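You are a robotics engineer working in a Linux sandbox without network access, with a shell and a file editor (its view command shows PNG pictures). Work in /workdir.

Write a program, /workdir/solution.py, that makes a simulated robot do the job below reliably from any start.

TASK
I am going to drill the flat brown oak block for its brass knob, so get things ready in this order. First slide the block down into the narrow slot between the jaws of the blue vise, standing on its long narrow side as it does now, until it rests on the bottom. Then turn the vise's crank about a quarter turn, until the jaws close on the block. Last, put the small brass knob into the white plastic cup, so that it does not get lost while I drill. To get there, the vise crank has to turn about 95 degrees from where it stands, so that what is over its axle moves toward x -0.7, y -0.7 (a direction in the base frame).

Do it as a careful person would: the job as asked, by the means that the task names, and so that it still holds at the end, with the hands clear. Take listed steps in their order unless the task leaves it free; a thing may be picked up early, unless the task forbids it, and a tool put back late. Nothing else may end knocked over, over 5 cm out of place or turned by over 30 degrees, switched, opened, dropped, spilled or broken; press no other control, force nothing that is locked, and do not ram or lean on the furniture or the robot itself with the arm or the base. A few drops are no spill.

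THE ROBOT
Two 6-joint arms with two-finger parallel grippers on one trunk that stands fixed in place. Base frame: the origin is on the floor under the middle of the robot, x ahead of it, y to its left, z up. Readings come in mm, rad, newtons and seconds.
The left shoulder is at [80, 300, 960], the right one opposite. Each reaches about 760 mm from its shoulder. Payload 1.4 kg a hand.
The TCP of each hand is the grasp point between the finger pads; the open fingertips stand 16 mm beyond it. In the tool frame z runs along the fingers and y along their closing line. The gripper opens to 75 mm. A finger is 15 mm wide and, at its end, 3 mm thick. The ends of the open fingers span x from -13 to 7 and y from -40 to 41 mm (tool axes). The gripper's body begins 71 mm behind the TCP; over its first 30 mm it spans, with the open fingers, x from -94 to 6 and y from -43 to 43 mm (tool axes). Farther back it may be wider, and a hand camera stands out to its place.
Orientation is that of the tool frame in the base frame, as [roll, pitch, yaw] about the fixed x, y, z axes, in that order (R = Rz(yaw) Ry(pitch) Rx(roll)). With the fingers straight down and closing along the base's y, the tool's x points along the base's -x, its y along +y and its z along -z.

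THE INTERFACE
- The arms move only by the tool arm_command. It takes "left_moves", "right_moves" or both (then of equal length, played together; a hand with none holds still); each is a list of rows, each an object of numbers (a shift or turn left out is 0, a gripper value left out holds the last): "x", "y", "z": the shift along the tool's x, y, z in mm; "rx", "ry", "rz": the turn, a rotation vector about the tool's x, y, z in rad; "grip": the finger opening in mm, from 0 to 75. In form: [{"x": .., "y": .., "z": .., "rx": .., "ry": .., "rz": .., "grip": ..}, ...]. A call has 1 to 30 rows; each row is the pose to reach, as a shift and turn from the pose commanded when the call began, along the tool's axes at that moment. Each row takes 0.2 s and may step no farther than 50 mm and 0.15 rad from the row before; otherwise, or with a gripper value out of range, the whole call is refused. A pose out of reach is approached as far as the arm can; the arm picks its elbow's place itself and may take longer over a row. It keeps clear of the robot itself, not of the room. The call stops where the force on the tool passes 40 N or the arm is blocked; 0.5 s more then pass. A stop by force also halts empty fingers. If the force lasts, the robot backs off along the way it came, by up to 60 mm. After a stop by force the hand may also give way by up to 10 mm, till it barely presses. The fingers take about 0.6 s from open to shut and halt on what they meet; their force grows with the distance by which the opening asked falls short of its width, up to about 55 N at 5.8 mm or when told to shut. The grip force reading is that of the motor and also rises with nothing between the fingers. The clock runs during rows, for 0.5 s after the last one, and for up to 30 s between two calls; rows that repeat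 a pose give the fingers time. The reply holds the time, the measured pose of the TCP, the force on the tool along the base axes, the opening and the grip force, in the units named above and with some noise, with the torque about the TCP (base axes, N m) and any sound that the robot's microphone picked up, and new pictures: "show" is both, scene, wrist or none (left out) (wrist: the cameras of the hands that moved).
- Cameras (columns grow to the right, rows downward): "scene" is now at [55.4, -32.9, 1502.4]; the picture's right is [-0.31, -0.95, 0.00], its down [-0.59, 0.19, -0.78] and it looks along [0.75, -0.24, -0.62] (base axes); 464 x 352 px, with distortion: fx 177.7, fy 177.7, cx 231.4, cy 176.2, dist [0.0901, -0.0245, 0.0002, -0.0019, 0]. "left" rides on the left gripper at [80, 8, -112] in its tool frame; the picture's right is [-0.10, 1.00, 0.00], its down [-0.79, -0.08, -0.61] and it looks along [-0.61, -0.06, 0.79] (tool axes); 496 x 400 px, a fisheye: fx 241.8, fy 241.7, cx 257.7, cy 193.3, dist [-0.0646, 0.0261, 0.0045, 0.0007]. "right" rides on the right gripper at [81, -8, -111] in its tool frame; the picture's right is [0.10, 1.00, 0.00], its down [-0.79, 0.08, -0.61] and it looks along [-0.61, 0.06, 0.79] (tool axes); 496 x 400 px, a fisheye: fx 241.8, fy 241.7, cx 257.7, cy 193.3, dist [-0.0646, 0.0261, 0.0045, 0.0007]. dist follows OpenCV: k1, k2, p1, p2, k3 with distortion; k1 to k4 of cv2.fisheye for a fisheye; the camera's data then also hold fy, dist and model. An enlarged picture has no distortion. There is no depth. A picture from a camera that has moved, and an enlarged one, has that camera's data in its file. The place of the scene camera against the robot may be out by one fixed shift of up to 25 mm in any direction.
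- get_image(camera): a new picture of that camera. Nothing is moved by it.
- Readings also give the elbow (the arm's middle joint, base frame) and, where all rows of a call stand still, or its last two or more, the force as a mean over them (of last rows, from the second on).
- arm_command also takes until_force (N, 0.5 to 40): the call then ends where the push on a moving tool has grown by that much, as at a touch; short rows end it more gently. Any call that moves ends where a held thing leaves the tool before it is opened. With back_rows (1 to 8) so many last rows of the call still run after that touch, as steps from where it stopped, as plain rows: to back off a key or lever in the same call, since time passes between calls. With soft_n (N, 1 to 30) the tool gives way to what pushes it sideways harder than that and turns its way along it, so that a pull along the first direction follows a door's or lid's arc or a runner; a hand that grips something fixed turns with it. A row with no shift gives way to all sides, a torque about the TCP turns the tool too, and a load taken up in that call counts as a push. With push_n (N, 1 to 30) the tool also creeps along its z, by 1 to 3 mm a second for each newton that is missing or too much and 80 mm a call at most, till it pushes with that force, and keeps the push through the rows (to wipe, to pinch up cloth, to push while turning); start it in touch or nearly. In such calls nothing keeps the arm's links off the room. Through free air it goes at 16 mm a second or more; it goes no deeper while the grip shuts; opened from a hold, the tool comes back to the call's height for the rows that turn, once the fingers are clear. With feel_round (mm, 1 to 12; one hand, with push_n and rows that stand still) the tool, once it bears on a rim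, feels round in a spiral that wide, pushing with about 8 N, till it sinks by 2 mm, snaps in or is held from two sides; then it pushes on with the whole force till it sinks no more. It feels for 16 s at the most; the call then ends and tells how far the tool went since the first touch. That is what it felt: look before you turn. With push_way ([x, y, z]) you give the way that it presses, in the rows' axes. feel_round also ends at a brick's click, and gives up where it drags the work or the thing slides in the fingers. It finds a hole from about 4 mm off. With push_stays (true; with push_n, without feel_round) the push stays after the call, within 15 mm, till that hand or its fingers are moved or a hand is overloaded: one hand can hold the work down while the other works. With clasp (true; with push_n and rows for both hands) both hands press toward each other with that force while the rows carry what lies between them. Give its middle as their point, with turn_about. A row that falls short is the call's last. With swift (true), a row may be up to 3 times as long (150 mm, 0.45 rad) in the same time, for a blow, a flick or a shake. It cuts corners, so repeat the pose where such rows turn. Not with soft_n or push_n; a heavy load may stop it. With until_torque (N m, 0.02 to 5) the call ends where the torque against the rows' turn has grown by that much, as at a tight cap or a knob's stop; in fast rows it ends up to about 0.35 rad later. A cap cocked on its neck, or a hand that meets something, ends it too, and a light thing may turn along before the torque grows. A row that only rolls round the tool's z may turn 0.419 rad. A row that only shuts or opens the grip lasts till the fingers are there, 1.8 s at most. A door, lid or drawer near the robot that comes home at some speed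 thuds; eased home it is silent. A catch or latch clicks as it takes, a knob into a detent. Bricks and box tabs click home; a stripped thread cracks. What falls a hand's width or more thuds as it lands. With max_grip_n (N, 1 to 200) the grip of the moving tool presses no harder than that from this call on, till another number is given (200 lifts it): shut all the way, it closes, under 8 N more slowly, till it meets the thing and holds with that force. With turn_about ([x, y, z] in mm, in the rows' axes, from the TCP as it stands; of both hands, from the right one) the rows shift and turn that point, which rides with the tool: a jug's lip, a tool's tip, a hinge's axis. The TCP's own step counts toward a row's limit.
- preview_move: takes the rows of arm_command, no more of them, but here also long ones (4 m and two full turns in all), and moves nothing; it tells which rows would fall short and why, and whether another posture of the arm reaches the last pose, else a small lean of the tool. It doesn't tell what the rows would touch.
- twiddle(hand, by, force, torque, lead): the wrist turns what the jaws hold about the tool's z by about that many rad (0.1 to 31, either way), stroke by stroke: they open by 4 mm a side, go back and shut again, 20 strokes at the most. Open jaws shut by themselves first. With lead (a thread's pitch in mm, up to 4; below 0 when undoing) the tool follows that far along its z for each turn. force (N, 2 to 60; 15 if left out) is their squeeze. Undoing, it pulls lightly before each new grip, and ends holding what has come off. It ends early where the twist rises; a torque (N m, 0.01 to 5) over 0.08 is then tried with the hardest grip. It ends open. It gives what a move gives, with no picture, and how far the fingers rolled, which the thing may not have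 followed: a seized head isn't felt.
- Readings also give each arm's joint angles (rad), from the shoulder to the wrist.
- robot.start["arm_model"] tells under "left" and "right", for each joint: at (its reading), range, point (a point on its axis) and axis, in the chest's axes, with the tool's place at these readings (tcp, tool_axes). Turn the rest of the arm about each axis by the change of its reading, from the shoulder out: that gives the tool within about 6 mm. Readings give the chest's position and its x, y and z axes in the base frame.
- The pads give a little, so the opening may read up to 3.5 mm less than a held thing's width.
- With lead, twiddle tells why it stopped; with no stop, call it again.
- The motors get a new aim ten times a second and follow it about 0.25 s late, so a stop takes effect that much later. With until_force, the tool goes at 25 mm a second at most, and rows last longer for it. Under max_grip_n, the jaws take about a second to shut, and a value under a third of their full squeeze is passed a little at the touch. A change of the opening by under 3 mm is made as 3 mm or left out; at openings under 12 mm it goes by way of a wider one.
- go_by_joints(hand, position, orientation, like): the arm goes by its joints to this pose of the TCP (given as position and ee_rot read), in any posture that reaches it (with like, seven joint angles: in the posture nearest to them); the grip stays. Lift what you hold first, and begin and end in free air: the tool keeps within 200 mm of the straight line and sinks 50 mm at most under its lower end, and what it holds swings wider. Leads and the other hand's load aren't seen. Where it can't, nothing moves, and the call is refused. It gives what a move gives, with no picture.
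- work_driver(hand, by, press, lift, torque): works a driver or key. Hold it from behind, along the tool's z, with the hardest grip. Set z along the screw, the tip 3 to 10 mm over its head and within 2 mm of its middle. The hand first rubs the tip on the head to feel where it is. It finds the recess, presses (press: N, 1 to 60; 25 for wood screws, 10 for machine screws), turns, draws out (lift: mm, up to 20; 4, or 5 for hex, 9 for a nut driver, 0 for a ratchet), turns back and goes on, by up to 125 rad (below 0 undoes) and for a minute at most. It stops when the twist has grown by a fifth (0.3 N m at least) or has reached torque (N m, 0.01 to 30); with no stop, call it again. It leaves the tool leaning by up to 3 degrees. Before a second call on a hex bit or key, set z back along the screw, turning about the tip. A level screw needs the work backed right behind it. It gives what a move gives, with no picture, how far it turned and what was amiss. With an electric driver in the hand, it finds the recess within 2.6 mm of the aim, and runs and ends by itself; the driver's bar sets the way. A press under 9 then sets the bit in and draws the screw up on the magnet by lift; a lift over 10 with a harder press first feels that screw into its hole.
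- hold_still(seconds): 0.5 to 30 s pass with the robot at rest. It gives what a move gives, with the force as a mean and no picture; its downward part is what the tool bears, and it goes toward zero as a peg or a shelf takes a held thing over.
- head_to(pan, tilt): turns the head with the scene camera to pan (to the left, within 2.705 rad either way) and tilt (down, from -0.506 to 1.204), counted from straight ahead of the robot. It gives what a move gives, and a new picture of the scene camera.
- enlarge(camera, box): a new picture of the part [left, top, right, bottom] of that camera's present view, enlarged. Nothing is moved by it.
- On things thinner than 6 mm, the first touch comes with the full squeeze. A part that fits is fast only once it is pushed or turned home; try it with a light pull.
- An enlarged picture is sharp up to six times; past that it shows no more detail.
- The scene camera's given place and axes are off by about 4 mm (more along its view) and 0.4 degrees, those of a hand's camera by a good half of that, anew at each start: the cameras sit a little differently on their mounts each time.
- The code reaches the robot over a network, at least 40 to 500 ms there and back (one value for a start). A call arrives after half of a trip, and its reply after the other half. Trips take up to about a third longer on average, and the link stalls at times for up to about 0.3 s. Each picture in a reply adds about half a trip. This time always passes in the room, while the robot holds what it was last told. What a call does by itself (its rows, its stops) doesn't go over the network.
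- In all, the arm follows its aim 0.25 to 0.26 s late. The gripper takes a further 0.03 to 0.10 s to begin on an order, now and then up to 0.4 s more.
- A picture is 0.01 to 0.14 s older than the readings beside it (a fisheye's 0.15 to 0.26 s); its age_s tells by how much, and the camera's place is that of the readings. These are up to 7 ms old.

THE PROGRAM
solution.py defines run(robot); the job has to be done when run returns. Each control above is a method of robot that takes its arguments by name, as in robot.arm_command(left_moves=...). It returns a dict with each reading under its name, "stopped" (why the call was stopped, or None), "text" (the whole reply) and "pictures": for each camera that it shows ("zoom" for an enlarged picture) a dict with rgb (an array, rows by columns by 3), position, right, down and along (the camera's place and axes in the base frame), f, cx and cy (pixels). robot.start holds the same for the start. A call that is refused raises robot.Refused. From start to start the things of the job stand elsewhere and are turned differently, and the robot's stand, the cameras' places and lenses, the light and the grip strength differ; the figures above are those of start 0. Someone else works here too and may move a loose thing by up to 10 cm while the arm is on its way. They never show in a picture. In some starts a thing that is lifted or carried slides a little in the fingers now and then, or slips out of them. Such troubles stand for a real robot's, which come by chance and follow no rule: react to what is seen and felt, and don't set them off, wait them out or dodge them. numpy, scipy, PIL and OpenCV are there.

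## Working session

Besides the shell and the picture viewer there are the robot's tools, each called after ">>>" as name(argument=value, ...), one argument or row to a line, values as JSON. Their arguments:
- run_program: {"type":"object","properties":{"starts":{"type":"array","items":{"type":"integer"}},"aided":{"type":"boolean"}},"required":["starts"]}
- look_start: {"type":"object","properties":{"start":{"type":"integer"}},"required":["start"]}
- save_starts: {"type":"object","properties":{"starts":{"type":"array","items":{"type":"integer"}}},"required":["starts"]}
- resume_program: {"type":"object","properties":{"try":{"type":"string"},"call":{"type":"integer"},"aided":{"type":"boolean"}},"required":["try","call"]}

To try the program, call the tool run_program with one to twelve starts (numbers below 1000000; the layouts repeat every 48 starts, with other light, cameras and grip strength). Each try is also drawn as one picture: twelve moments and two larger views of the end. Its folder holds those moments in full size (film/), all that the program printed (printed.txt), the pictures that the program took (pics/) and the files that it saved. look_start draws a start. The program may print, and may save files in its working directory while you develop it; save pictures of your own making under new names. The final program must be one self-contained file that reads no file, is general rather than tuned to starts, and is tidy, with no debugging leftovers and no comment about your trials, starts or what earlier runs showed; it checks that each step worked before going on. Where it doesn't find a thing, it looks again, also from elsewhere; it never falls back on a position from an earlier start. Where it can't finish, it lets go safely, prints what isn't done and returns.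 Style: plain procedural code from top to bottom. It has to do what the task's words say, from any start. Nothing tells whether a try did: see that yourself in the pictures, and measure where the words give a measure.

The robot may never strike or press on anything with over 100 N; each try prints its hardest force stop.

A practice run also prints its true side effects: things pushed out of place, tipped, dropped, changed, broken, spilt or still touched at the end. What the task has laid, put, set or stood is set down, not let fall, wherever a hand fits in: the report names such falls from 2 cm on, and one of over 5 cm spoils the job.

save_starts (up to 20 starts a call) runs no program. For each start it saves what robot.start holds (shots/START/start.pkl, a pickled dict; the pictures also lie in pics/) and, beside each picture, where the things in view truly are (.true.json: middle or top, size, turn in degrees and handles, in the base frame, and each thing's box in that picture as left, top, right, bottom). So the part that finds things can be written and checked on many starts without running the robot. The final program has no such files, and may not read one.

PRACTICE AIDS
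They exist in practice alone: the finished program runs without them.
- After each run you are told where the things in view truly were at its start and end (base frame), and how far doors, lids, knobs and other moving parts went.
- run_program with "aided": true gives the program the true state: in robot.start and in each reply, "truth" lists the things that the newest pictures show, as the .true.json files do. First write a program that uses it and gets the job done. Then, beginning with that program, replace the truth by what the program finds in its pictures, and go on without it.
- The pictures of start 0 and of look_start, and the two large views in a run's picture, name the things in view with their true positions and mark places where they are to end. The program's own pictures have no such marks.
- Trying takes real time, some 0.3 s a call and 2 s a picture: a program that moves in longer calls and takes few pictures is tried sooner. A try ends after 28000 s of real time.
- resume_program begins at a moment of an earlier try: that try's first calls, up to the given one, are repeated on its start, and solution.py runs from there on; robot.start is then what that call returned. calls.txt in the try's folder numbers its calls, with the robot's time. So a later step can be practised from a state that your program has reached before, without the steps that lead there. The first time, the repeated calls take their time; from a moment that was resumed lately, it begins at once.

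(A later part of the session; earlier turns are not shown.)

```bash
cd /workdir && ls && wc -l src/*.py hooks.py && cat build.sh && cat src/a_geom.py src/b_shapes.py
```

```text
__pycache__
build.sh
dev.py
dev2.py
e1.py
e10.py
e11.py
e12.py
e13.py
e14.py
e2.py
e20.py
e21.py
e3.py
e4.py
e5.py
e6.py
e7.py
e8.py
e9.py
hooks.py
kin.py
lay.py
lg.sh
lib.py
mont.py
pics
r2.py
runs
shots
solution.py
src
start0
sub.py
t1.py
t2.py
t3.py
t4.py
t5.py
t6.py
t7.py
tab.py
vfit.pkl
vfit.py
vfit2.pkl
vfit2.py
vfit3.pkl
vfit3.py
vfit4.pkl
vfit4.py
vfit5.pkl
vfit5.py
vis.py
vm.py
   73 src/a_geom.py
   59 src/b_shapes.py
  207 src/c_vision.py
  147 src/d_scene.py
  279 src/e_arm.py
  185 src/f_block.py
  108 src/g_crank.py
  106 src/h_knob.py
   16 src/z_run.py
   79 hooks.py
 1259 total
#!/bin/bash
cd /workdir; cat src/[a-z]_*.py > solution.py; [ "$1" = final ] || cat hooks.py $1 >> solution.py; python3 -m py_compile solution.py && wc -l solution.py
"""Stand the oak block in the vise, turn the crank, put the brass knob into the cup.

Lengths are in mm and angles in rad. A pose is a 4 x 4 matrix.
"""
import itertools

import cv2
import numpy as np
from scipy.ndimage import gaussian_filter1d
from scipy.optimize import least_squares
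from scipy.spatial import ConvexHull
from scipy.spatial.transform import Rotation

X, Y, Z = np.eye(3)
inv = np.linalg.inv
norm = np.linalg.norm
rad = np.radians


class Trouble(Exception):
    """A step did not go as planned."""


# ---------------------------------------------------------------- geometry

def shift(x, y=0.0, z=0.0):
    pose = np.eye(4)
    pose[:3, 3] = x if np.ndim(x) else (x, y, z)
    return pose


def turn(vector):
    pose = np.eye(4)
    pose[:3, :3] = cv2.Rodrigues(np.array(vector, float))[0]
    return pose


def turn_of(pose):
    return Rotation.from_matrix(pose[:3, :3]).as_rotvec()


def twist(six):
    return shift(six[:3]) @ turn(six[3:6])


def apply(pose, points):
    return np.asarray(points, float) @ pose[:3, :3].T + pose[:3, 3]


def turned(pose, vector, point=(0, 0, 0)):
    """The pose turned about one of its own points, by a turn that is given in the outer axes."""
    pivot = apply(pose, point)
    return shift(pivot) @ turn(vector) @ shift(-pivot) @ pose


def heading(vector):
    return np.arctan2(vector[1], vector[0])


def wrap(angle, period=2 * np.pi):
    return (angle + period / 2) % period - period / 2


def between(start, end, share):
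    pose = turn(share * turn_of(end @ inv(start))) @ start
    pose[:3, 3] = start[:3, 3] + share * (end[:3, 3] - start[:3, 3])
    return pose


def tool(yaw, pitch):
    """Fingers that close level and lean from straight down by pitch toward the heading yaw."""
    return turn(yaw * Z) @ turn((np.pi - pitch) * Y)


# ---------------------------------------------------------------- shapes

BLUE, OAK, BRASS, WHITE, BLACK, PLAIN, COVER = range(7)


def solid(look, corners):
    """A convex piece of a shape. PLAIN has no colour of its own; COVER only hides what is behind it."""
    planes = ConvexHull(corners).equations
    return look, np.array(corners, float), planes[np.unique(planes.round(4), axis=0, return_index=True)[1]]


def box(look, low, high, radius=0.0, rounded=True):
    bulge = np.array([d for d in itertools.product((0, 1, 2), repeat=3) if max(d) == 2], float) if rounded else np.eye(3)
    bulge *= radius / norm(bulge, axis=1)[:, None]
    middle, half = np.add(high, low) / 2, np.subtract(high, low) / 2 - radius
    signs = itertools.product((-1, 1), repeat=3)
    return solid(look, np.unique(np.vstack([middle + sign * (half + bulge) for sign in signs]), axis=0))


def rod(look, rings, pose=np.eye(4)):
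    """A round piece about the z axis of pose, from pairs of height and radius."""
    angles = np.linspace(0, 2 * np.pi, 28, endpoint=False)
    return solid(look, apply(pose, [(r * np.cos(a), r * np.sin(a), z) for z, r in rings for a in angles]))


def covering(shape):
    return [(COVER, corners, planes) for _, corners, planes in shape]


def hand_shape(opening):
    shape = [box(COVER, (-96, -75, -170), (12, 75, -55))]
    for side in (-1, 1):
        inner = opening / 2 - 2
        shape.append(solid(COVER, [(x, side * (inner + y), z) for z, top, thick in ((19, -16, 8), (-57, -97, 30))
                                   for x in (top, 10) for y in (0, thick)]))
    return shape


# The vise's frame: origin in the middle of the slot's floor, x along the spindle away from the crank, z up.
AXLE = shift(0, 0, -28)
CRANK_RADIUS = 75
BENCH_IN_VISE = -78
BENCH_EDGE = -28
JAW_TOP = 62
VISE = [box(BLUE, (-60.5, -54.7, 7), (-27, 54.7, 61.5), 8), box(BLUE, (27, -54.7, 7), (60.5, 54.7, 61.5), 8),
        box(BLUE, (-68.4, -29.7, -57.6), (-26.5, 29.7, 12), 10), box(BLUE, (27, -34.2, -75), (132.5, 34.2, 21), 9),
        box(BLUE, (2, -71, -78), (155, 71, -67), 4, rounded=False),
        box(PLAIN, (-27, -54.7, 34), (-21, 54.7, 61.3)), box(PLAIN, (21, -54.7, 34), (27, 54.7, 61.3)),
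        box(PLAIN, (60, -29, 22), (133, 29, 28)), box(PLAIN, (-40, -19, -45), (30, 19, 0)),
        rod(PLAIN, [(-172, 10.8), (-68, 10.8)], AXLE @ turn(np.pi / 2 * Y))]
CRANK = [rod(BLACK, [(-223, 10.6), (-160, 10.6)], shift(0, 0, CRANK_RADIUS) @ turn(np.pi / 2 * Y)),
         rod(PLAIN, [(0, 6), (68, 6)], shift(-163.5))]
BLOCK_HALF = np.array([50, 15, 37.5])
BLOCK = [box(OAK, -BLOCK_HALF, BLOCK_HALF, 1.8, rounded=False)]
KNOB = [rod(BRASS, [(-13.5, 14.3), (-10, 15.7), (-4.2, 15.7), (1.5, 6.5)]), rod(BRASS, [(1.5, 6.5), (7.5, 6.5)]),
        rod(BRASS, [(7.5, 6.5), (12.5, 9.8), (13.5, 9.8)])]
CUP = [rod(WHITE, [(-50, 36), (50, 42.2)])]
```

```bash
cd /workdir && cat src/c_vision.py src/d_scene.py
```

```text
# ---------------------------------------------------------------- vision

def view_of(picture):
    """A picture with its camera's pose and, for each look, a map of how much a pixel has that look."""
    rgb = np.asarray(picture["rgb"], np.float32)
    log = np.log(cv2.GaussianBlur(rgb, (0, 0), 0.7) + 4)
    warm = log[..., 0] - log[..., 2]
    red = log[..., 0] - log[..., 1] - 0.33 * warm
    light = log.mean(axis=2)
    maps = np.array([
        -np.clip(warm, -0.9, 0.2) / 0.5,
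        np.clip(warm - 4 * np.maximum(red - 0.1, 0) - 4 * np.maximum(-red - 0.08, 0), 0.35, 1.8) / 0.3,
        np.clip(warm - 3 * red, 0.7, 2.2) / 0.6,
        -np.minimum(np.abs(warm - 0.1), 0.8) / 0.3 + 0.7 * np.minimum(light, 4.7),
        -light / 0.7], np.float32)
    pose = shift(picture["position"])
    axes = np.transpose([picture["right"], picture["down"], picture["along"]])
    pose[:3, :3] = Rotation.from_matrix(axes).as_matrix()
    return dict(picture, pose=pose, maps=maps, shade=np.sqrt(cv2.GaussianBlur(rgb, (0, 0), 0.6)))


def project(view, points):
    """Pixels of points that are given in the camera's axes."""
    x, y, z = points[..., 0], points[..., 1], points[..., 2]
    k = view.get("dist")
    if view.get("model") == "fisheye":
        across = np.maximum(np.hypot(x, y), 1e-9)
        angle = np.arctan2(across, z)
        scale = angle * np.polyval([k[3], k[2], k[1], k[0], 1], angle ** 2) / across
        u, v = x * scale, y * scale
    else:
        u, v = x / np.maximum(z, 1), y / np.maximum(z, 1)
        if k is not None:
            square = np.minimum(u * u + v * v, 3.5)
            scale = np.polyval([k[4], k[1], k[0], 1], square)
            u, v = (u * scale + 2 * k[2] * u * v + k[3] * (square + 2 * u * u),
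                    v * scale + 2 * k[3] * u * v + k[2] * (square + 2 * v * v))
    return np.stack([view["cx"] + view["f"] * u, view["cy"] + view.get("fy", view["f"]) * v], axis=-1)


def in_picture(view, pixels, margin=3):
    rows, columns = view["shade"].shape[:2]
    inside = np.all((pixels >= margin) & (pixels < (columns - margin, rows - margin)), axis=-1)
    if view.get("model") == "fisheye":
        inside &= norm(pixels - (view["cx"], view["cy"]), axis=-1) < 0.5 * columns
    return inside


def sample(image, pixels):
    return cv2.remap(image, pixels.astype(np.float32), None, cv2.INTER_LINEAR, borderMode=cv2.BORDER_REPLICATE)


def first_hit(solids, rays, own):
    """For rays from the camera: how far the first solid other than their own is, and which one it is."""
    depth, which = np.full(len(rays), np.inf), np.full(len(rays), -1)
    for index, (_, _, corners, planes) in enumerate(solids):
        middle = corners.mean(axis=0)
        along = rays @ middle / norm(rays, axis=1)
        near = np.flatnonzero((middle @ middle - along ** 2 < norm(corners - middle, axis=1).max() ** 2) & (own != index))
        slope = rays[near] @ planes[:, :3].T
        cut = -planes[:, 3] / np.where(np.abs(slope) < 1e-9, 1e-9, slope)
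        enter, leave = np.where(slope < 0, cut, 0).max(axis=1), np.where(slope >= 0, cut, np.inf).min(axis=1)
        hit = (enter < leave) & (enter < depth[near])
        depth[near[hit]], which[near[hit]] = enter[hit], index
    return depth, which


def outline(view, shapes, poses, step=4):
    """Points on the visible outlines of shapes, whose poses are given in the camera's axes."""
    solids = [(body, look, apply(pose, corners), planes @ inv(pose))
              for body, (shape, pose) in enumerate(zip(shapes, poses)) for look, corners, planes in shape]
    points, edges, own = [np.zeros((0, 3))], [np.zeros((0, 3))], [np.zeros(0, int)]
    for index, (_, look, corners, _) in enumerate(solids):
        ahead = corners.mean(axis=0) / norm(corners.mean(axis=0))
        depth = corners @ ahead
        if look == COVER or depth.min() < 5:
            continue
        side = np.cross(Y, ahead) / norm(np.cross(Y, ahead))
        flat = corners @ np.transpose([side, np.cross(ahead, side)]) * view["f"] / depth[:, None]
        ring = ConvexHull(flat).vertices
        ring = np.append(ring, ring[0])
        run = np.append(0, np.cumsum(norm(np.diff(flat[ring], axis=0), axis=1)))
        at = np.arange(step / 2, run[-1], max(step, run[-1] / 200))
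        piece = np.searchsorted(run, at) - 1
        a, b, share = ring[piece], ring[piece + 1], (at - run[piece]) / np.diff(run)[piece]
        share = share * depth[a] / (share * depth[a] + (1 - share) * depth[b])
        points.append(corners[a] + share[:, None] * (corners[b] - corners[a]))
        edges.append(corners[b] - corners[a])
        own.append(np.full(len(at), index))
    points, edges, own = np.concatenate(points), np.concatenate(edges), np.concatenate(own)
    pixels = project(view, points)
    keep = in_picture(view, pixels) & (points[:, 2] > 5)
    points, edges, own, pixels = points[keep], edges[keep], own[keep], pixels[keep]
    outward = np.cross(edges, points)
    outward *= (norm(points, axis=1) / norm(outward, axis=1) / view["f"])[:, None]
    inner, _ = first_hit(solids, points - outward, own)
    outer, behind = first_hit(solids, points + 2.5 * outward, own)
    tangent = project(view, points + 0.01 * edges) - pixels
    normals = tangent[:, ::-1] * (1, -1) / norm(tangent, axis=1)[:, None]
    bodies, looks = np.array([solid[:2] for solid in solids] + [(-1, PLAIN)]).T
    plain = looks[own] == PLAIN
    keep = (np.minimum(inner, outer) > 0.995) & (looks[own] != looks[behind])
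    keep &= ~plain | (bodies[own] == bodies[behind])
    normals[plain] *= -1
    local = np.einsum("nij,nj->ni", inv(poses)[bodies[own], :3], np.c_[points, np.ones(len(points))])
    found = dict(body=bodies[own], look=np.where(plain, looks[behind], looks[own]),
                 point=local, pixel=pixels, normal=normals)
    return {key: value[keep] for key, value in found.items()}


def pixels_of(view, marks, poses):
    pose = np.asarray(poses)[marks["body"]]
    return project(view, np.einsum("nij,nj->ni", pose[:, :3, :3], marks["point"]) + pose[:, :3, 3])


def rough_match(view, marks, pixels, blur):
    """How well the look falls off outward at each outline point, for many placings of the outline."""
    match = np.zeros(pixels.shape[:2], np.float32)
    for look in np.unique(marks["look"]):
        if (look, blur) not in view:
            soft = cv2.GaussianBlur(view["maps"][look], (0, 0), blur)
            view[look, blur] = np.dstack(np.gradient(soft)[::-1]) * np.float32(-2.5 * blur)
        some = marks["look"] == look
        slope = sample(view[look, blur], pixels[:, some])
        match[:, some] = np.tanh(1.5 * (slope * marks["normal"][some].astype(np.float32)).sum(axis=2))
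    return match * in_picture(view, pixels, 0)


def edge_offsets(view, marks, reach):
    """How far outward of each outline point the picture has a fitting edge, and whether it has one."""
    steps = np.arange(-reach - 3, reach + 3.1, 0.5)
    lines = marks["pixel"][:, None] + steps[None, :, None] * marks["normal"][:, None]
    rows = np.arange(len(lines))
    likeness = np.array([sample(image, lines) for image in view["maps"]])[marks["look"], rows]
    fall = np.tanh(np.maximum(-15 * gaussian_filter1d(likeness, 3, axis=1, order=1), 0))
    sharp = norm(gaussian_filter1d(sample(view["shade"], lines), 1.2, axis=1, order=1), axis=2)
    strength = fall * np.sqrt(sharp)
    best = np.argmax((strength * np.exp(-0.5 * (steps / reach) ** 2))[:, 2:-2], axis=1) + 2
    for _ in range(3):
        best = np.clip(best + np.sign(strength[rows, best + 1] - strength[rows, best - 1]).astype(int)
                       * (np.maximum(strength[rows, best + 1], strength[rows, best - 1]) > strength[rows, best]),
                       1, len(steps) - 2)
    a, b, c = strength[rows, best - 1], strength[rows, best], strength[rows, best + 1]
    offset = steps[best] + 0.5 * np.clip(0.5 * (a - c) / np.minimum(a - 2 * b + c, -1e-9), -1, 1)
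    return offset, fall[rows, best] > 0.45


def fit(views, shapes, layout, spread, blurs=(8, 4), reaches=(6, 4, 3, 2)):
    """Find the numbers at which the outlines of the shapes lie on the edges in the pictures.

    layout(numbers) gives the poses of the cameras and of the shapes; the numbers are expected
    within about spread of zero. Returns them and, for each view and shape, the share of the
    visible outline that lies on an edge.
    """
    spread = np.asarray(spread, float)
    random = np.random.default_rng(0)

    def seen(z):
        cameras, poses = layout(z * spread)
        return [inv(camera) @ np.array(poses) for camera in cameras]

    def linear(z, step):
        nudged = [seen(z + 0.01 * axis) for axis in np.eye(len(z))]
        for index, (view, poses) in enumerate(zip(views, seen(z))):
            marks = outline(view, shapes, poses, step)
            moved = np.stack([pixels_of(view, marks, other[index]) for other in nudged], axis=2)
            if len(moved):
                yield view, marks, (moved - marks["pixel"][..., None]) / 0.01

    z = np.zeros(len(spread))
    for stage, blur in enumerate(blurs):
        parts = list(linear(z, 1.2 * blur + 2))
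        if not parts:
            break
        slopes = np.concatenate([slope for _, _, slope in parts])
        _, gain, axes = np.linalg.svd(slopes.reshape(-1, len(z)) / np.sqrt(len(slopes)), full_matrices=False)
        best = np.zeros((1, len(z)))
        for scatter in (1e4, 1e4, 1.5 * blur, 0.8 * blur, 0.4 * blur)[2 * (stage > 0):]:
            noise = random.normal(size=(1500 if scatter > 100 else 500, len(gain)))
            noise = noise * np.minimum(1.2 if scatter > 100 else 0.4, scatter / (gain + 1e-9)) @ axes
            tries = np.vstack([best, noise + (0 if scatter > 100 else best[random.integers(len(best), size=len(noise))])])
            match = np.hstack([rough_match(view, marks, marks["pixel"] + np.moveaxis(slope @ tries.T, 2, 0), blur)
                               for view, marks, slope in parts])
            best = tries[np.argsort(0.004 * ((z + tries) ** 2).sum(axis=1) - match.mean(axis=1))[:20]]
        z = z + best[0]
    for reach in reaches:
        rows, offsets = [np.zeros((0, len(z)))], [np.zeros(0)]
        for view, marks, slope in linear(z, 4):
            offset, good = edge_offsets(view, marks, reach)
            rows.append(np.einsum("ni,nij->nj", marks["normal"], slope)[good])
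            offsets.append(offset[good])
        rows, offsets, change = np.concatenate(rows), np.concatenate(offsets), np.zeros(len(z))
        for _ in range(6):
            weight = min(2, 60 / (len(rows) + 1)) / (1 + ((offsets - rows @ change) / (0.35 * reach)) ** 2)
            change = np.linalg.solve(rows.T * weight @ rows + np.eye(len(z)), rows.T * weight @ offsets - z)
        z = z + change
    support = np.zeros((len(views), len(shapes)))
    for index, (view, poses) in enumerate(zip(views, seen(z))):
        marks = outline(view, shapes, poses)
        if len(marks["body"]):
            offset, good = edge_offsets(view, marks, 2.5)
            slack = 1.3 + 0.5 * view["f"] / norm(poses[marks["body"], :3, 3], axis=1)
            hits = np.bincount(marks["body"], good * np.exp(-0.5 * (offset / slack) ** 2), len(shapes))
            support[index] = hits / np.maximum(np.bincount(marks["body"], minlength=len(shapes)), 20)
    return z * spread, support


# ---------------------------------------------------------------- finding things with the head camera

BENCH_GUESS = 880
WORK_AREA = ((-60, -640), (340, -50))
BLOCK_STANCES = {"standing": (np.eye(4), 37.5), "flat": (turn(np.pi / 2 * X), 15), "on end": (turn(np.pi / 2 * Y), 50)}
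SHAPES = {"vise": VISE, "crank": CRANK, "block": BLOCK, "knob": KNOB, "cup": CUP}
world = {}


def crank_pose(vise, angle):
    return vise @ AXLE @ turn(angle * X)


def on_plane(view, pixels, height):
    """Where the rays through pixels of the head camera meet a level plane."""
    flat = (np.asarray(pixels, float) - (view["cx"], view["cy"])) / view["f"]
    rays = np.concatenate([flat, np.ones(flat.shape[:-1] + (1,))], axis=-1)
    for _ in range(0 if view.get("dist") is None else 6):
        rays[..., :2] += 0.8 * (pixels - project(view, rays)) / view["f"]
    rays = rays @ view["pose"][:3, :3].T
    eye = view["pose"][:3, 3]
    return eye + rays * ((height - eye[2]) / np.minimum(rays[..., 2:], -1e-3))


def spots(view, look, size, height, allowed, count):
    """The places on a level plane where a patch of this look and about this size stands out most."""
    rows, columns = view["shade"].shape[:2]
    places = on_plane(view, np.dstack(np.meshgrid(np.arange(columns), np.arange(rows))), height)
    blur = 0.25 * size * view["f"] / (1.3 * (view["pose"][2, 3] - height))
    image = view["maps"][look]
    contrast = cv2.GaussianBlur(image, (0, 0), blur) - cv2.GaussianBlur(image, (0, 0), 2.5 * blur)
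    peaks = (contrast == cv2.dilate(contrast, np.ones((2 * int(blur) + 3,) * 2))) & (contrast > 0.05) & allowed(places)
    return places[peaks][np.argsort(-contrast[peaks])[:count]]


def close_up(robot, points, margin):
    """An enlarged picture of the head camera that shows these points with a margin in mm."""
    scene = world["scene"]
    local = apply(inv(scene["pose"]), np.atleast_2d(points))
    pixels = project(scene, local)
    size = np.array(scene["shade"].shape[1::-1])
    half = np.ptp(pixels, axis=0) / 2 + margin * scene["f"] / local[:, 2].mean()
    half = size * np.clip((half / size).max(), 0.085, 0.5)
    middle = np.clip((pixels.min(axis=0) + pixels.max(axis=0)) / 2, half, size - half)
    corners = [int(value) for value in np.r_[middle - half, middle + half]]
    return view_of(robot.enlarge(camera="scene", box=corners)["pictures"]["zoom"])


def look_toward(robot, pan, tilt=0.7):
    world["scene"] = view_of(robot.head_to(pan=float(pan), tilt=tilt)["pictures"]["scene"])


def fit_level(view, name, pose, spread, covers=(), **stages):
    """Fit a thing that may shift and turn about the vertical. Returns its support and its pose."""
    others = [key for key in SHAPES if key in world and key != name]
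    shapes = [SHAPES[name]] + [covering(SHAPES[key]) for key in others] + [c[0] for c in covers]
    fixed = [world[key] for key in others] + [c[1] for c in covers]

    def placed(x):
        return shift(x[:3]) @ turned(pose, x[3] * Z)

    x, support = fit([view], shapes, lambda x: ([view["pose"]], [placed(x)] + fixed), spread, **stages)
    return support[0, 0], placed(x)


def best_of(fits):
    return max(fits, key=lambda found: found[0], default=(0, None))


def vise_in(view, spot):
    guesses = [shift(spot) @ turn((heading(spot) + yaw) * Z) @ shift(-20, 0, 5) for yaw in rad(np.arange(-100, 101, 20))]
    support, pose = best_of(fit_level(view, "vise", guess, (20, 20, 10, 0.15), blurs=(8,), reaches=(6, 4))
                            for guess in guesses)
    return fit_level(view, "vise", pose, (10, 10, 12, 0.05), blurs=(4,))


def crank_in(view, guesses, covers=()):
    """The crank's angle from straight up, with its support."""
    vise = world["vise"]
    shapes = [CRANK, covering(VISE)] + [c[0] for c in covers]
    fits = []
    for guess in guesses:
        x, support = fit([view], shapes, lambda x: (
            [view["pose"]], [crank_pose(vise @ shift(x[1:]), guess + x[0]), vise] + [c[1] for c in covers]),
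            (0.25, 3, 0.7, 0.7), blurs=(5,), reaches=(4, 3, 2))
        fits.append((support[0, 0], guess + x[0]))
    return best_of(fits)


def find_vise(robot):
    for pan in (0, 0.7, -0.7):
        look_toward(robot, pan)
        for spot in spots(world["scene"], BLUE, 150, BENCH_GUESS + 75, lambda p: norm(p[..., :2], axis=-1) < 1100, 3):
            support, pose = vise_in(close_up(robot, spot, 190), spot)
            if support < 0.55:
                continue
            look_toward(robot, heading(apply(pose, (0, -150, 0)) - (50, 0, 0)))
            view = close_up(robot, apply(pose, [(-225, 0, 50), (-225, -80, -30), (150, 0, 0)]), 70)
            support, pose = fit_level(view, "vise", pose, (10, 10, 12, 0.05))
            if support >= 0.55:
                world["vise"] = pose
                return
    raise Trouble("the vise is not to be seen")


def bench_height():
    return world["vise"][2, 3] + BENCH_IN_VISE


def stances_of(name):
    if name == "block":
        return [(turn(yaw * Z) @ lie, height) for lie, height in BLOCK_STANCES.values() for yaw in rad(np.arange(0, 180, 30))]
    return [(np.eye(4), 13.5 if name == "knob" else 50)]


def in_work_area(places):
    local = apply(inv(world["vise"]), places)[..., :2]
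    return np.all((local > WORK_AREA[0]) & (local < WORK_AREA[1]), axis=-1)


def thing_in(view, name, spot):
    """Fit a loose thing that stands on the bench about where the ray to spot passes."""
    pixel = project(view, apply(inv(view["pose"]), spot))
    guesses = [shift(on_plane(view, pixel, bench_height() + height)) @ lie for lie, height in stances_of(name)]
    reach = 8 if name == "knob" else 18
    fits = [fit_level(view, name, guess, (reach, reach, 1.5, 0.25), blurs=(8,), reaches=(6, 4)) for guess in guesses]
    fits.sort(key=lambda found: -found[0])
    return best_of(fit_level(view, name, pose, (4, 4, 2, 0.1), blurs=(), reaches=(4, 3, 2)) for _, pose in fits[:6])


def find_on_bench(robot, name):
    """Look for a loose thing all over the bench and note its pose. Returns whether it was found."""
    world.pop(name, None)
    look, size, height = {"block": (OAK, 70, 35), "knob": (BRASS, 28, 13), "cup": (WHITE, 90, 50)}[name]
    (near, right), (far, left) = WORK_AREA
    corners = apply(world["vise"], [(x, y, BENCH_IN_VISE + 40) for x in (near, far) for y in (right, left)])
    found = []
    for spot in spots(close_up(robot, corners, 10), look, size, bench_height() + height, in_work_area, 5):
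        found.append(thing_in(close_up(robot, spot, 100), name, spot))
        if found[-1][0] > 0.8:
            break
    support, pose = best_of(found)
    if support > 0.6:
        world[name] = pose
    return name in world
```

```bash
cd /workdir && cat src/e_arm.py src/f_block.py
```

```text
# ---------------------------------------------------------------- the arms

SIDE = {"left": 1, "right": -1}
JOINT_LOW = np.array([-2.57, -1.52, 0.25, -1.52, 0.1, -2.04])
JOINT_HIGH = np.array([3.0, 2.04, 3.04, 1.52, 3.04, 2.04])
JOINT_FRICTION = np.array([4, 10, 11, 8, 6, 5]) / 1000
JOINT_STIFFNESS = np.array([80, 80, 80, 10, 10, 10])
WRIST = np.array([-44, 0, -166.3])
UPPER_ARM, FOREARM = 264, 252.3

# For each arm: error is how far the hand truly lies from its reading (a shift, and a turn about the wrist);
# lag is how far each joint rests from its command apart from friction; way is the side friction holds it on.
arms = {hand: dict(error=np.zeros(6), lag=np.zeros(6), way=np.zeros(6), held=None) for hand in SIDE}


def chain(hand, q):
    """The places of elbow, end of the forearm and wrist, and the tool's pose, at these joint angles."""
    side = SIDE[hand]
    plane = shift(60, 300 * side, 960) @ turn(-side * q[0] * Z)
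    slopes = np.array([np.pi / 2 - q[1], 1.811 - q[1] - q[2], np.pi / 2 - q[1] - q[2] - q[3]])
    links = np.c_[np.cos(slopes), np.zeros(3), np.sin(slopes)] * [[UPPER_ARM], [FOREARM], [74]]
    places = 20 * X + np.cumsum(links, axis=0)
    wrist = turn(-(slopes[2] + np.pi / 2) * Y) @ turn(side * (q[4] - np.pi / 2) * X) @ turn(side * q[5] * Z)
    return apply(plane, places), plane @ shift(places[2]) @ wrist @ turn(np.pi * Y) @ shift(-WRIST)


def read_joints(hand, pose):
    """The joint angles at which the tool reads this pose, and how much reach is left there in mm."""
    side = SIDE[hand]
    wrist = apply(pose, WRIST) - (60, 300 * side, 960)
    local = turn(-heading(wrist) * Z) @ pose
    slope, swing = np.arctan2(local[2, 2], local[0, 2]), np.arcsin(np.clip(local[1, 2], -1, 1))
    roll = heading((turn(-swing * X) @ turn((slope + np.pi / 2) * Y) @ local @ turn(np.pi * Y))[:3, 0])
    out, up = np.hypot(*wrist[:2]) - 20 - 74 * np.cos(slope), wrist[2] - 74 * np.sin(slope)
    bend = np.arccos(np.clip((out ** 2 + up ** 2 - UPPER_ARM ** 2 - FOREARM ** 2) / (2 * UPPER_ARM * FOREARM), -1, 1))
    lean = np.pi / 2 - np.arctan2(up, out) - np.arctan2(FOREARM * np.sin(bend), UPPER_ARM + FOREARM * np.cos(bend))
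    elbow = bend + 1.811 - np.pi / 2
    q = np.array([-side * heading(wrist), lean, elbow, wrap(np.pi / 2 - lean - elbow - slope),
                  np.pi / 2 + side * swing, side * roll])
    room = np.delete(np.minimum(q - JOINT_LOW, JOINT_HIGH - q), 2).min()
    return q, min(UPPER_ARM + FOREARM - np.hypot(out, up), 150 * room)


def with_error(pose, error):
    return shift(error[:3]) @ turned(pose, error[3:], WRIST)


def joints_for(hand, pose):
    """Like read_joints, for the pose that the tool is truly to have."""
    return read_joints(hand, with_error(pose, -arms[hand]["error"]))


def tool_at(hand, q):
    return with_error(chain(hand, q)[1], arms[hand]["error"])


def tool_pose(hand):
    return tool_at(hand, arms[hand]["q"])


def note(reply):
    for hand, arm in arms.items():
        arm["read"] = shift(reply[hand + "_position"]) @ turn(Rotation.from_euler("xyz", reply[hand + "_ee_rot"]).as_rotvec())
        arm["q"] = np.delete(reply[hand + "_joint angles"], 2)
        arm["opening"] = reply[hand + "_gripper_width"]
        arm["force"] = np.array(reply[hand + "_contact_force"])
    return reply


def row_of(step):
    return dict(zip(("x", "y", "z", "rx", "ry", "rz"), np.r_[step[:3, 3], turn_of(step)].tolist()))


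def force_lag(hand, q, point, force):
    """How far the joints have to be commanded ahead for a point of the tool to exert a force."""
    here = apply(chain(hand, q)[1], point)
    levers = np.array([apply(chain(hand, q + 1e-4 * axis)[1], point) - here for axis in np.eye(6)]) / 1e-4
    return levers @ force / 1000 / JOINT_STIFFNESS


def send(robot, hand, commands, **options):
    """Command joint angles one after another. Raises Trouble if the robot stops on the way."""
    arm = arms[hand]
    poses = [arm["command"]]
    for q in commands:
        start, end = poses[-1], chain(hand, np.clip(q, JOINT_LOW, JOINT_HIGH))[1]
        rows = int(max(norm((end - start)[:3, 3]) / 45, norm(turn_of(inv(start) @ end)) / 0.14)) + 1
        poses += [between(start, end, (row + 1) / rows) for row in range(rows)]
    for first in range(1, len(poses), 30):
        batch = poses[first:first + 30]
        rows = [row_of(inv(arm["command"]) @ pose) for pose in batch]
        stopped = note(robot.arm_command(**{hand + "_moves": rows}, **options))["stopped"]
        arm["command"] = arm["read"] if stopped else batch[-1]
        if stopped:
            arm["lag"], arm["way"] = np.zeros(6), np.zeros(6)
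            raise Trouble(stopped)


def follow(robot, hand, path, free=True, **options):
    """Move through joint angles, commanding ahead for load and friction. In free air the lag is learnt anew."""
    arm = arms[hand]
    commands = []
    for step, q in zip(np.diff([arm["q"]] + list(path), axis=0), path):
        arm["way"] = np.clip(arm["way"] + step / 0.003, -1, 1)
        commands.append(np.clip(q + arm["lag"] + JOINT_FRICTION * arm["way"], JOINT_LOW, JOINT_HIGH))
    send(robot, hand, commands, **options)
    if free:
        arm["lag"] = np.clip(commands[-1] - arm["q"] - JOINT_FRICTION * arm["way"], -0.1, 0.1)


def move(robot, hand, goal, step=25, within=3.0, tries=2, free=True, **options):
    """Take the tool straight to a pose, and correct until it reads within so many mm of it."""
    for _ in range(tries):
        start = tool_pose(hand)
        rows = int(max(norm((goal - start)[:3, 3]), 250 * norm(turn_of(inv(start) @ goal))) / step) + 1
        path = [joints_for(hand, between(start, goal, (row + 1) / rows)) for row in range(rows)]
        if path[-1][1] < -6:
            raise Trouble("a pose is out of the arm's reach")
        follow(robot, hand, [q for q, _ in path], free, **options)
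        miss = inv(goal) @ tool_pose(hand)
        if max(norm(miss[:3, 3]), 80 * norm(turn_of(miss))) < within:
            break


def set_grip(robot, hand, opening, **options):
    arm = arms[hand]
    if note(robot.arm_command(**{hand + "_moves": [{"grip": float(opening)}]}, **options))["stopped"]:
        arm["command"] = arm["read"]
    return arm["opening"]


def open_fingers(robot, hand, opening):
    for _ in range(4):
        if set_grip(robot, hand, opening) > opening - 4:
            return
    raise Trouble("the fingers do not open")


# ---------------------------------------------------------------- keeping clear

def hand_balls(hand, opening):
    """Balls (x, y, z, radius) that enclose fingers, gripper and camera."""
    finger = [(-3, 1, 10, 7), (-5, 3, -4, 11), (-7, 6, -24, 13), (-26, 6, -24, 13),
              (-8, 9, -48, 15), (-42, 9, -44, 15), (-76, 9, -54, 16)]
    balls = [(x, side * (opening / 2 + y), z, r) for x, y, z, r in finger for side in (-1, 1)]
    balls += [(x, y, -82, 19) for x in (-11, -44, -77) for y in (-42, 0, 42)]
    balls += [(-44, 0, -130, 42), (-44, 0, -170, 45), (-95, 0, -125, 24), (20, 0, -125, 12), (50, 0, -125, 12)]
    return np.array(balls + [(82, 8 * SIDE[hand], -117, 16)], float)


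def obstacles(apart=()):
    """Boxes (inverse pose, low corner, high corner) round the furniture and the things that are known."""
    top = BENCH_IN_VISE
    fixed = [((BENCH_EDGE, -1200, top - 42), (700, 120, top)), ((-15, -1200, -900), (700, 120, top)),
             ((270, -1200, top), (700, 120, top + 230)), ((-130, 135, -900), (700, 700, top + 15)),
             ((-61, -55, 7), (61, 55, JAW_TOP)), ((-69, -34, -58), (134, 34, 29)),
             ((0, -72, top), (156, 72, top + 18)), ((-173, -11, -39), (-60, 11, -17))]
    boxes = [(inv(world["vise"]), low, high) for low, high in fixed]
    loose = {"crank": [((-224, -11, 64), (-158, 11, 86)), ((-170, -6, 0), (-157, 6, 70))],
             "block": [(-BLOCK_HALF, BLOCK_HALF)], "knob": [((-15, -15, -14), (15, 15, 14))],
             "cup": [((-42, -24, -50), (42, 24, 50)), ((-24, -42, -50), (24, 42, 50)), ((-34, -34, -50), (34, 34, 50))]}
    boxes += [(inv(world[name]), low, high) for name in loose if name in world and name not in apart
              for low, high in loose[name]]
    return [np.array(part, float) for part in zip(*boxes)]


def gap(points, boxes):
    """Each point's distance from the nearest box."""
    poses, low, high = boxes
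    local = points @ poses[:, :3, :3].transpose(0, 2, 1) + poses[:, None, :3, 3]
    return norm(np.maximum(np.maximum(low[:, None] - local, local - high[:, None]), 0), axis=2).min(axis=0)


def clearance(hand, q, boxes, opening=75, fingers=True):
    """How far hand and forearm stay from the boxes at these joint angles."""
    places, pose = chain(hand, q)
    balls = hand_balls(hand, opening)[0 if fingers else 14:]
    links = np.vstack([np.linspace(places[0], places[1], 4), places[1:].mean(axis=0)]) + arms[hand]["error"][:3]
    points = np.vstack([apply(with_error(pose, arms[hand]["error"]), balls[:, :3]), links])
    return (gap(points, boxes) - np.r_[balls[:, 3], np.full(len(links), 45)]).min()


def leeway(hand, poses, boxes, **hand_state):
    """The least of clearance and spare reach over some poses."""
    least = np.inf
    for pose in poses:
        q, spare = joints_for(hand, pose)
        least = min(least, spare if spare < 0 else min(spare, clearance(hand, q, boxes, **hand_state)))
    return least


def travel(robot, hand, goal):
    """Go to joint angles by a way that is raised as far as it takes to pass well clear of everything."""
    start, boxes = arms[hand]["q"], obstacles()
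    ways = []
    for rise in (0, 0.08, 0.16, 0.26, 0.38):
        lift = np.array([0, -rise, 0, rise, 0, 0])
        stops = [start, start + lift, goal + lift, goal] if rise else [start, goal]
        path = np.vstack([np.linspace(a, b, int(np.abs((b - a) * (1.5, 1.3, 1, 0.7, 0.7, 0.6)).max() / 0.075) + 2)[1:]
                          for a, b in zip(stops, stops[1:])])
        room = np.array([clearance(hand, q, boxes) for q in path])
        ways.append((np.maximum(45 - room, 0).max() + 0.1 * np.maximum(45 - room, 0).sum() + 10 * rise, path))
    follow(robot, hand, min(ways, key=lambda way: way[0])[1])


def park_pose(hand):
    return shift(230, 520 * SIDE[hand], 1050) @ tool(0.9 * SIDE[hand], 0.3)


def park(robot, hand):
    goal = read_joints(hand, park_pose(hand))[0]
    if np.abs(goal - arms[hand]["q"]).max() > 0.1:
        travel(robot, hand, goal)


def raise_and_park_both(robot):
    note(robot.start)
    rises = {hand + "_moves": [row_of(shift(arm["read"][2, :3] * rise)) for rise in (40, 80, 120, 150)]
             for hand, arm in arms.items()}
    robot.arm_command(**rises)
    for hand, arm in arms.items():
        arm["command"] = park_pose(hand)
        angles = Rotation.from_matrix(arm["command"][:3, :3]).as_euler("xyz")
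        if note(robot.go_by_joints(hand=hand, position=arm["command"][:3, 3].tolist(), orientation=angles.tolist()))["stopped"]:
            arm["command"] = arm["read"]


# ---------------------------------------------------------------- looking with a hand's camera

BENCH_TOP = [box(COVER, (BENCH_EDGE, -1000, BENCH_IN_VISE - 40), (600, 110, BENCH_IN_VISE - 1))]


def sight(robot, hand, name, first=False, overhead=False):
    """Fit a thing and the vise in the hand's picture, and with overhead in the head camera's too.

    This corrects the hand's error and the thing's pose, or how it sits in the hand if it is held.
    Returns the thing's support in the hand's picture; with little support nothing is changed.
    """
    arm = arms[hand]
    held = arm["held"] is not None and arm["held"][0] == name
    views = [view_of(robot.get_image(camera=hand)["pictures"][hand])]
    mount, read = inv(arm["read"]) @ views[0]["pose"], chain(hand, arm["q"])[1]
    if overhead:
        views.append(close_up(robot, [tool_pose(hand)[:3, 3], world["vise"][:3, 3] + 30 * Z], 75))
    others = [key for key in SHAPES if key in world and key not in (name, "vise", "crank")]
    shapes = [SHAPES[name], VISE, hand_shape(arm["opening"]), BENCH_TOP] + [covering(SHAPES[key]) for key in others]
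    fixed = [world[key] for key in others]
    if arm["held"] is not None and not held:
        shapes.append(covering(SHAPES[arm["held"][0]]))

    def layout(x):
        pose = with_error(read, arm["error"] + x[:6])
        if held:
            thing = pose @ twist(x[6:]) @ arm["held"][1]
        elif name == "crank":
            thing = shift(x[6:9]) @ world[name] @ turn(x[9] * X)
        else:
            thing = shift(x[6:9]) @ turned(world[name], x[9] * Z)
        carried = [pose @ arm["held"][1]] if arm["held"] is not None and not held else []
        return [pose @ mount] + [view["pose"] for view in views[1:]], [thing, world["vise"], pose, world["vise"]] + fixed + carried

    spread = [14, 14, 14, 0.05, 0.05, 0.05] if first else [4, 4, 4, 0.015, 0.015, 0.015]
    spread += [4, 1.5, 4, 0.025, 0.08, 0.025] if held else [0.7, 0.7, 0.7, 0.03] if name == "crank" else [3, 3, 1.5, 0.03]
    x, support = fit(views, shapes, layout, spread, blurs=(8, 4) if first else (5,))
    if support[0, 0] > 0.45:
        poses = layout(x)[1]
        arm["error"] = arm["error"] + x[:6]
        if held:
            arm["held"] = name, inv(poses[2]) @ poses[0]
        else:
            world[name] = poses[0]
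    return support[0, 0]


def must_see(robot, hand, name, **options):
    if sight(robot, hand, name, **options) <= 0.45 and sight(robot, hand, name, **dict(options, first=True)) <= 0.45:
        raise Trouble(f"the {name} is not where it was")


# ---------------------------------------------------------------- the block

END_GRIP = shift(-44, 0, 30)
BLOCK_WEIGHT = 1.5


def standing(block):
    return abs(block[2, 2]) > 0.95


def ends_of(block):
    """The standing block's two level frames, x along its length."""
    return [shift(block[:3, 3]) @ turn((heading(block[:3, 0]) + half) * Z) for half in (0, np.pi)]


def in_slot(short, height, across=0.0):
    """The block's pose so far short of the slot's middle and so high over its floor."""
    return world["vise"] @ shift(across, -short, BLOCK_HALF[2] + height) @ turn(np.pi / 2 * Z)


def slot_grip():
    """The tool's pose on the block with which the arm reaches the slot: level, on the top strip of the near end."""
    grips = [END_GRIP @ tool(0, rad(pitch)) for pitch in (88, 92, 96, 100)]
    return max(grips, key=lambda grip: min(joints_for("right", in_slot(5, 0) @ grip)[1], 16))


def approach_of(grip):
    """Poses relative to the block on the way to a grip: two to look from, and the grip."""
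    if grip[2, 2] > -0.2:
        return [shift(-85, 0, 35) @ grip, shift(-45, 0, 3) @ grip, grip]
    return [shift(0, 0, 55) @ grip @ shift(0, 0, -45), shift(0, 0, 20) @ grip @ shift(0, 0, -30), grip]


def opening_for(grip):
    return min(75, 58 + 40 * abs(heading(grip[:3, 2])))


def grip_leeway(block, grip):
    poses = [block @ pose for pose in approach_of(grip)] + [shift(25 * Z) @ block @ grip]
    return leeway("right", poses, obstacles(["block"]), opening=opening_for(grip))


def block_corners(block):
    return apply(block, [(x, y, -20) for x in (-50, -25, 0, 25, 50) for y in (-15, 15)])


def turning_plan():
    """A slanting grip on the block's top, and where to set it down so that the level grip fits."""
    vise, level, boxes = world["vise"], slot_grip(), obstacles(["block"])
    grips = []
    for end, askew, pitch, back in itertools.product(ends_of(world["block"]), rad((0, 10, -10, 20, -20, 30, -30)),
                                                     rad((20, 30, 40, 48, 55, 62)), (0, 12, 25, 38)):
        grip = shift(-back, 0, 22) @ tool(askew, pitch)
        if joints_for("right", end @ grip)[1] > 5:
            rating = min(grip_leeway(end, grip), 20) - 30 * abs(askew) - 0.05 * back
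            grips.append((rating, end, grip, shift(-back, 0, 22) @ tool(0, pitch)))
    if not grips or max(grip[0] for grip in grips) < -10:
        raise Trouble("the block can't be gripped where it stands")
    _, end, grip, square = max(grips, key=lambda grip: grip[0])
    here = inv(vise) @ end
    places = []
    for along, yaw in itertools.product(np.arange(-380, -140, 20), rad((-10, 5, 20, 35, 45))):
        place = vise @ shift(30, along, here[2, 3]) @ turn(yaw * Z)
        way = [shift(20 * Z) @ between(end, place, share) for share in (0.25, 0.5, 0.75)] + [place]
        room = min(grip_leeway(place, level), grip_leeway(place, square) + 5, leeway("right", [pose @ square for pose in way], boxes) + 10,
                   min(gap(block_corners(pose), [part[4:] for part in boxes]).min() for pose in way))
        places.append((min(room, 25) - 0.03 * abs(along - here[1, 3]) - 4 * norm(turn_of(inv(end) @ place)), place))
    return end, grip, max(places, key=lambda place: place[0])[1]


def take_block(robot, end, grip):
    """Close the right hand on the standing block, looking at it on the way there."""
    arm = arms["right"]
    world["block"] = end
    far, near, _ = approach_of(grip)
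    set_grip(robot, "right", opening_for(grip))
    travel(robot, "right", joints_for("right", end @ far)[0])
    must_see(robot, "right", "block", first=True)
    move(robot, "right", world["block"] @ near)
    must_see(robot, "right", "block")
    for _ in range(3):
        move(robot, "right", world["block"] @ grip, step=12, within=1.5, tries=3)
        must_see(robot, "right", "block")
        if norm((inv(world["block"] @ grip) @ tool_pose("right"))[:3, 3]) < 2.5:
            break
    if not 26 < set_grip(robot, "right", 0, max_grip_n=200) < 33:
        raise Trouble("the fingers did not close on the block's faces")
    pose, block = tool_pose("right"), world.pop("block")
    seat = inv(pose) @ turned(block, wrap(heading(pose[:3, 1]) - heading(block[:3, 1])) * Z)
    seat[1, 3] = 0
    arm["held"] = "block", seat
    bear(BLOCK_WEIGHT)


def bear(weight):
    """Allow for the right hand taking up, or being relieved of, the weight of what it holds."""
    arm = arms["right"]
    arm["lag"] = arm["lag"] + force_lag("right", arm["q"], arm["held"][1][:3, 3], weight * Z)


def held_pose():
    return tool_pose("right") @ arms["right"]["held"][1]


def carry(robot, goal, **options):
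    move(robot, "right", goal @ inv(arms["right"]["held"][1]), **options)


def let_go(robot, opening=55):
    arm = arms["right"]
    name, pose = arm["held"][0], held_pose()
    open_fingers(robot, "right", opening)
    arm["held"], world[name] = None, pose


def set_down(robot, place):
    """Lower the held block onto its place until that bears it."""
    carry(robot, shift(5 * Z) @ place, step=8, within=2)
    bear(-BLOCK_WEIGHT)
    carry(robot, shift(-3 * Z) @ place, step=3, tries=1, free=False)


def turn_block(robot):
    end, grip, place = turning_plan()
    take_block(robot, end, grip)
    carry(robot, shift(20 * Z) @ ends_of(held_pose())[0], step=10, tries=1)
    carry(robot, shift(20 * Z) @ place, step=18, tries=1)
    must_see(robot, "right", "block", overhead=True)
    set_down(robot, place)
    let_go(robot)
    move(robot, "right", shift(50 * Z) @ tool_pose("right") @ shift(0, 0, -45), step=15, tries=1)


def nearest_reach(least, height):
    """How far short of the slot's middle the held block has to stay at this height."""
    grip = inv(arms["right"]["held"][1])
    return next((short for short in range(least, 80, 2) if joints_for("right", in_slot(short, height, 2) @ grip)[1] > 4), 80)


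def align_in_slot(robot, least, height, across, within):
    for _ in range(4):
        goal = in_slot(nearest_reach(least, height), height, across)
        carry(robot, goal, step=10, within=within / 2)
        must_see(robot, "right", "block", overhead=True)
        corners = apply(inv(goal) @ held_pose(), [(x, 0, -BLOCK_HALF[2]) for x in (-50, 50)])
        if np.abs(corners[:, 1]).max() < within:
            return
    if np.abs(corners[:, 1]).max() > 2 * within:
        raise Trouble("the block can't be lined up with the slot")


def slide_into_slot(robot):
    start = ends_of(held_pose())[0]
    over = in_slot(110, JAW_TOP + 14)
    carry(robot, shift(0, 0, 40) @ start, step=12, tries=1)
    carry(robot, shift(0, 0, over[2, 3] - start[2, 3]) @ start, step=20, tries=1)
    carry(robot, over, step=20)
    must_see(robot, "right", "block", first=True, overhead=True)
    align_in_slot(robot, 35, JAW_TOP + 10, 0, 2.5)
    align_in_slot(robot, 20, 40, 0, 3)
    align_in_slot(robot, 0, 12, 2, 3)
    short = nearest_reach(0, 0)
    set_down(robot, in_slot(short, 0, 4))
    carry(robot, in_slot(short, -3, 8), step=3, tries=1, free=False)
    must_see(robot, "right", "block", overhead=True)
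    let_go(robot)
    move(robot, "right", shift(12 * Z) @ tool_pose("right") @ shift(0, 0, -15), step=8, tries=1)
    move(robot, "right", shift(25 * Z) @ tool_pose("right") @ shift(0, 0, -70), tries=1)


def block_into_vise(robot):
    for _ in range(4):
        if not find_on_bench(robot, "block"):
            raise Trouble("the block is not to be seen")
        grip = slot_grip()
        end = max(ends_of(world["block"]), key=lambda end: grip_leeway(end, grip))
        if grip_leeway(end, grip) > 15:
            take_block(robot, end, grip)
            slide_into_slot(robot)
            park(robot, "right")
            return
        turn_block(robot)
        park(robot, "right")
```

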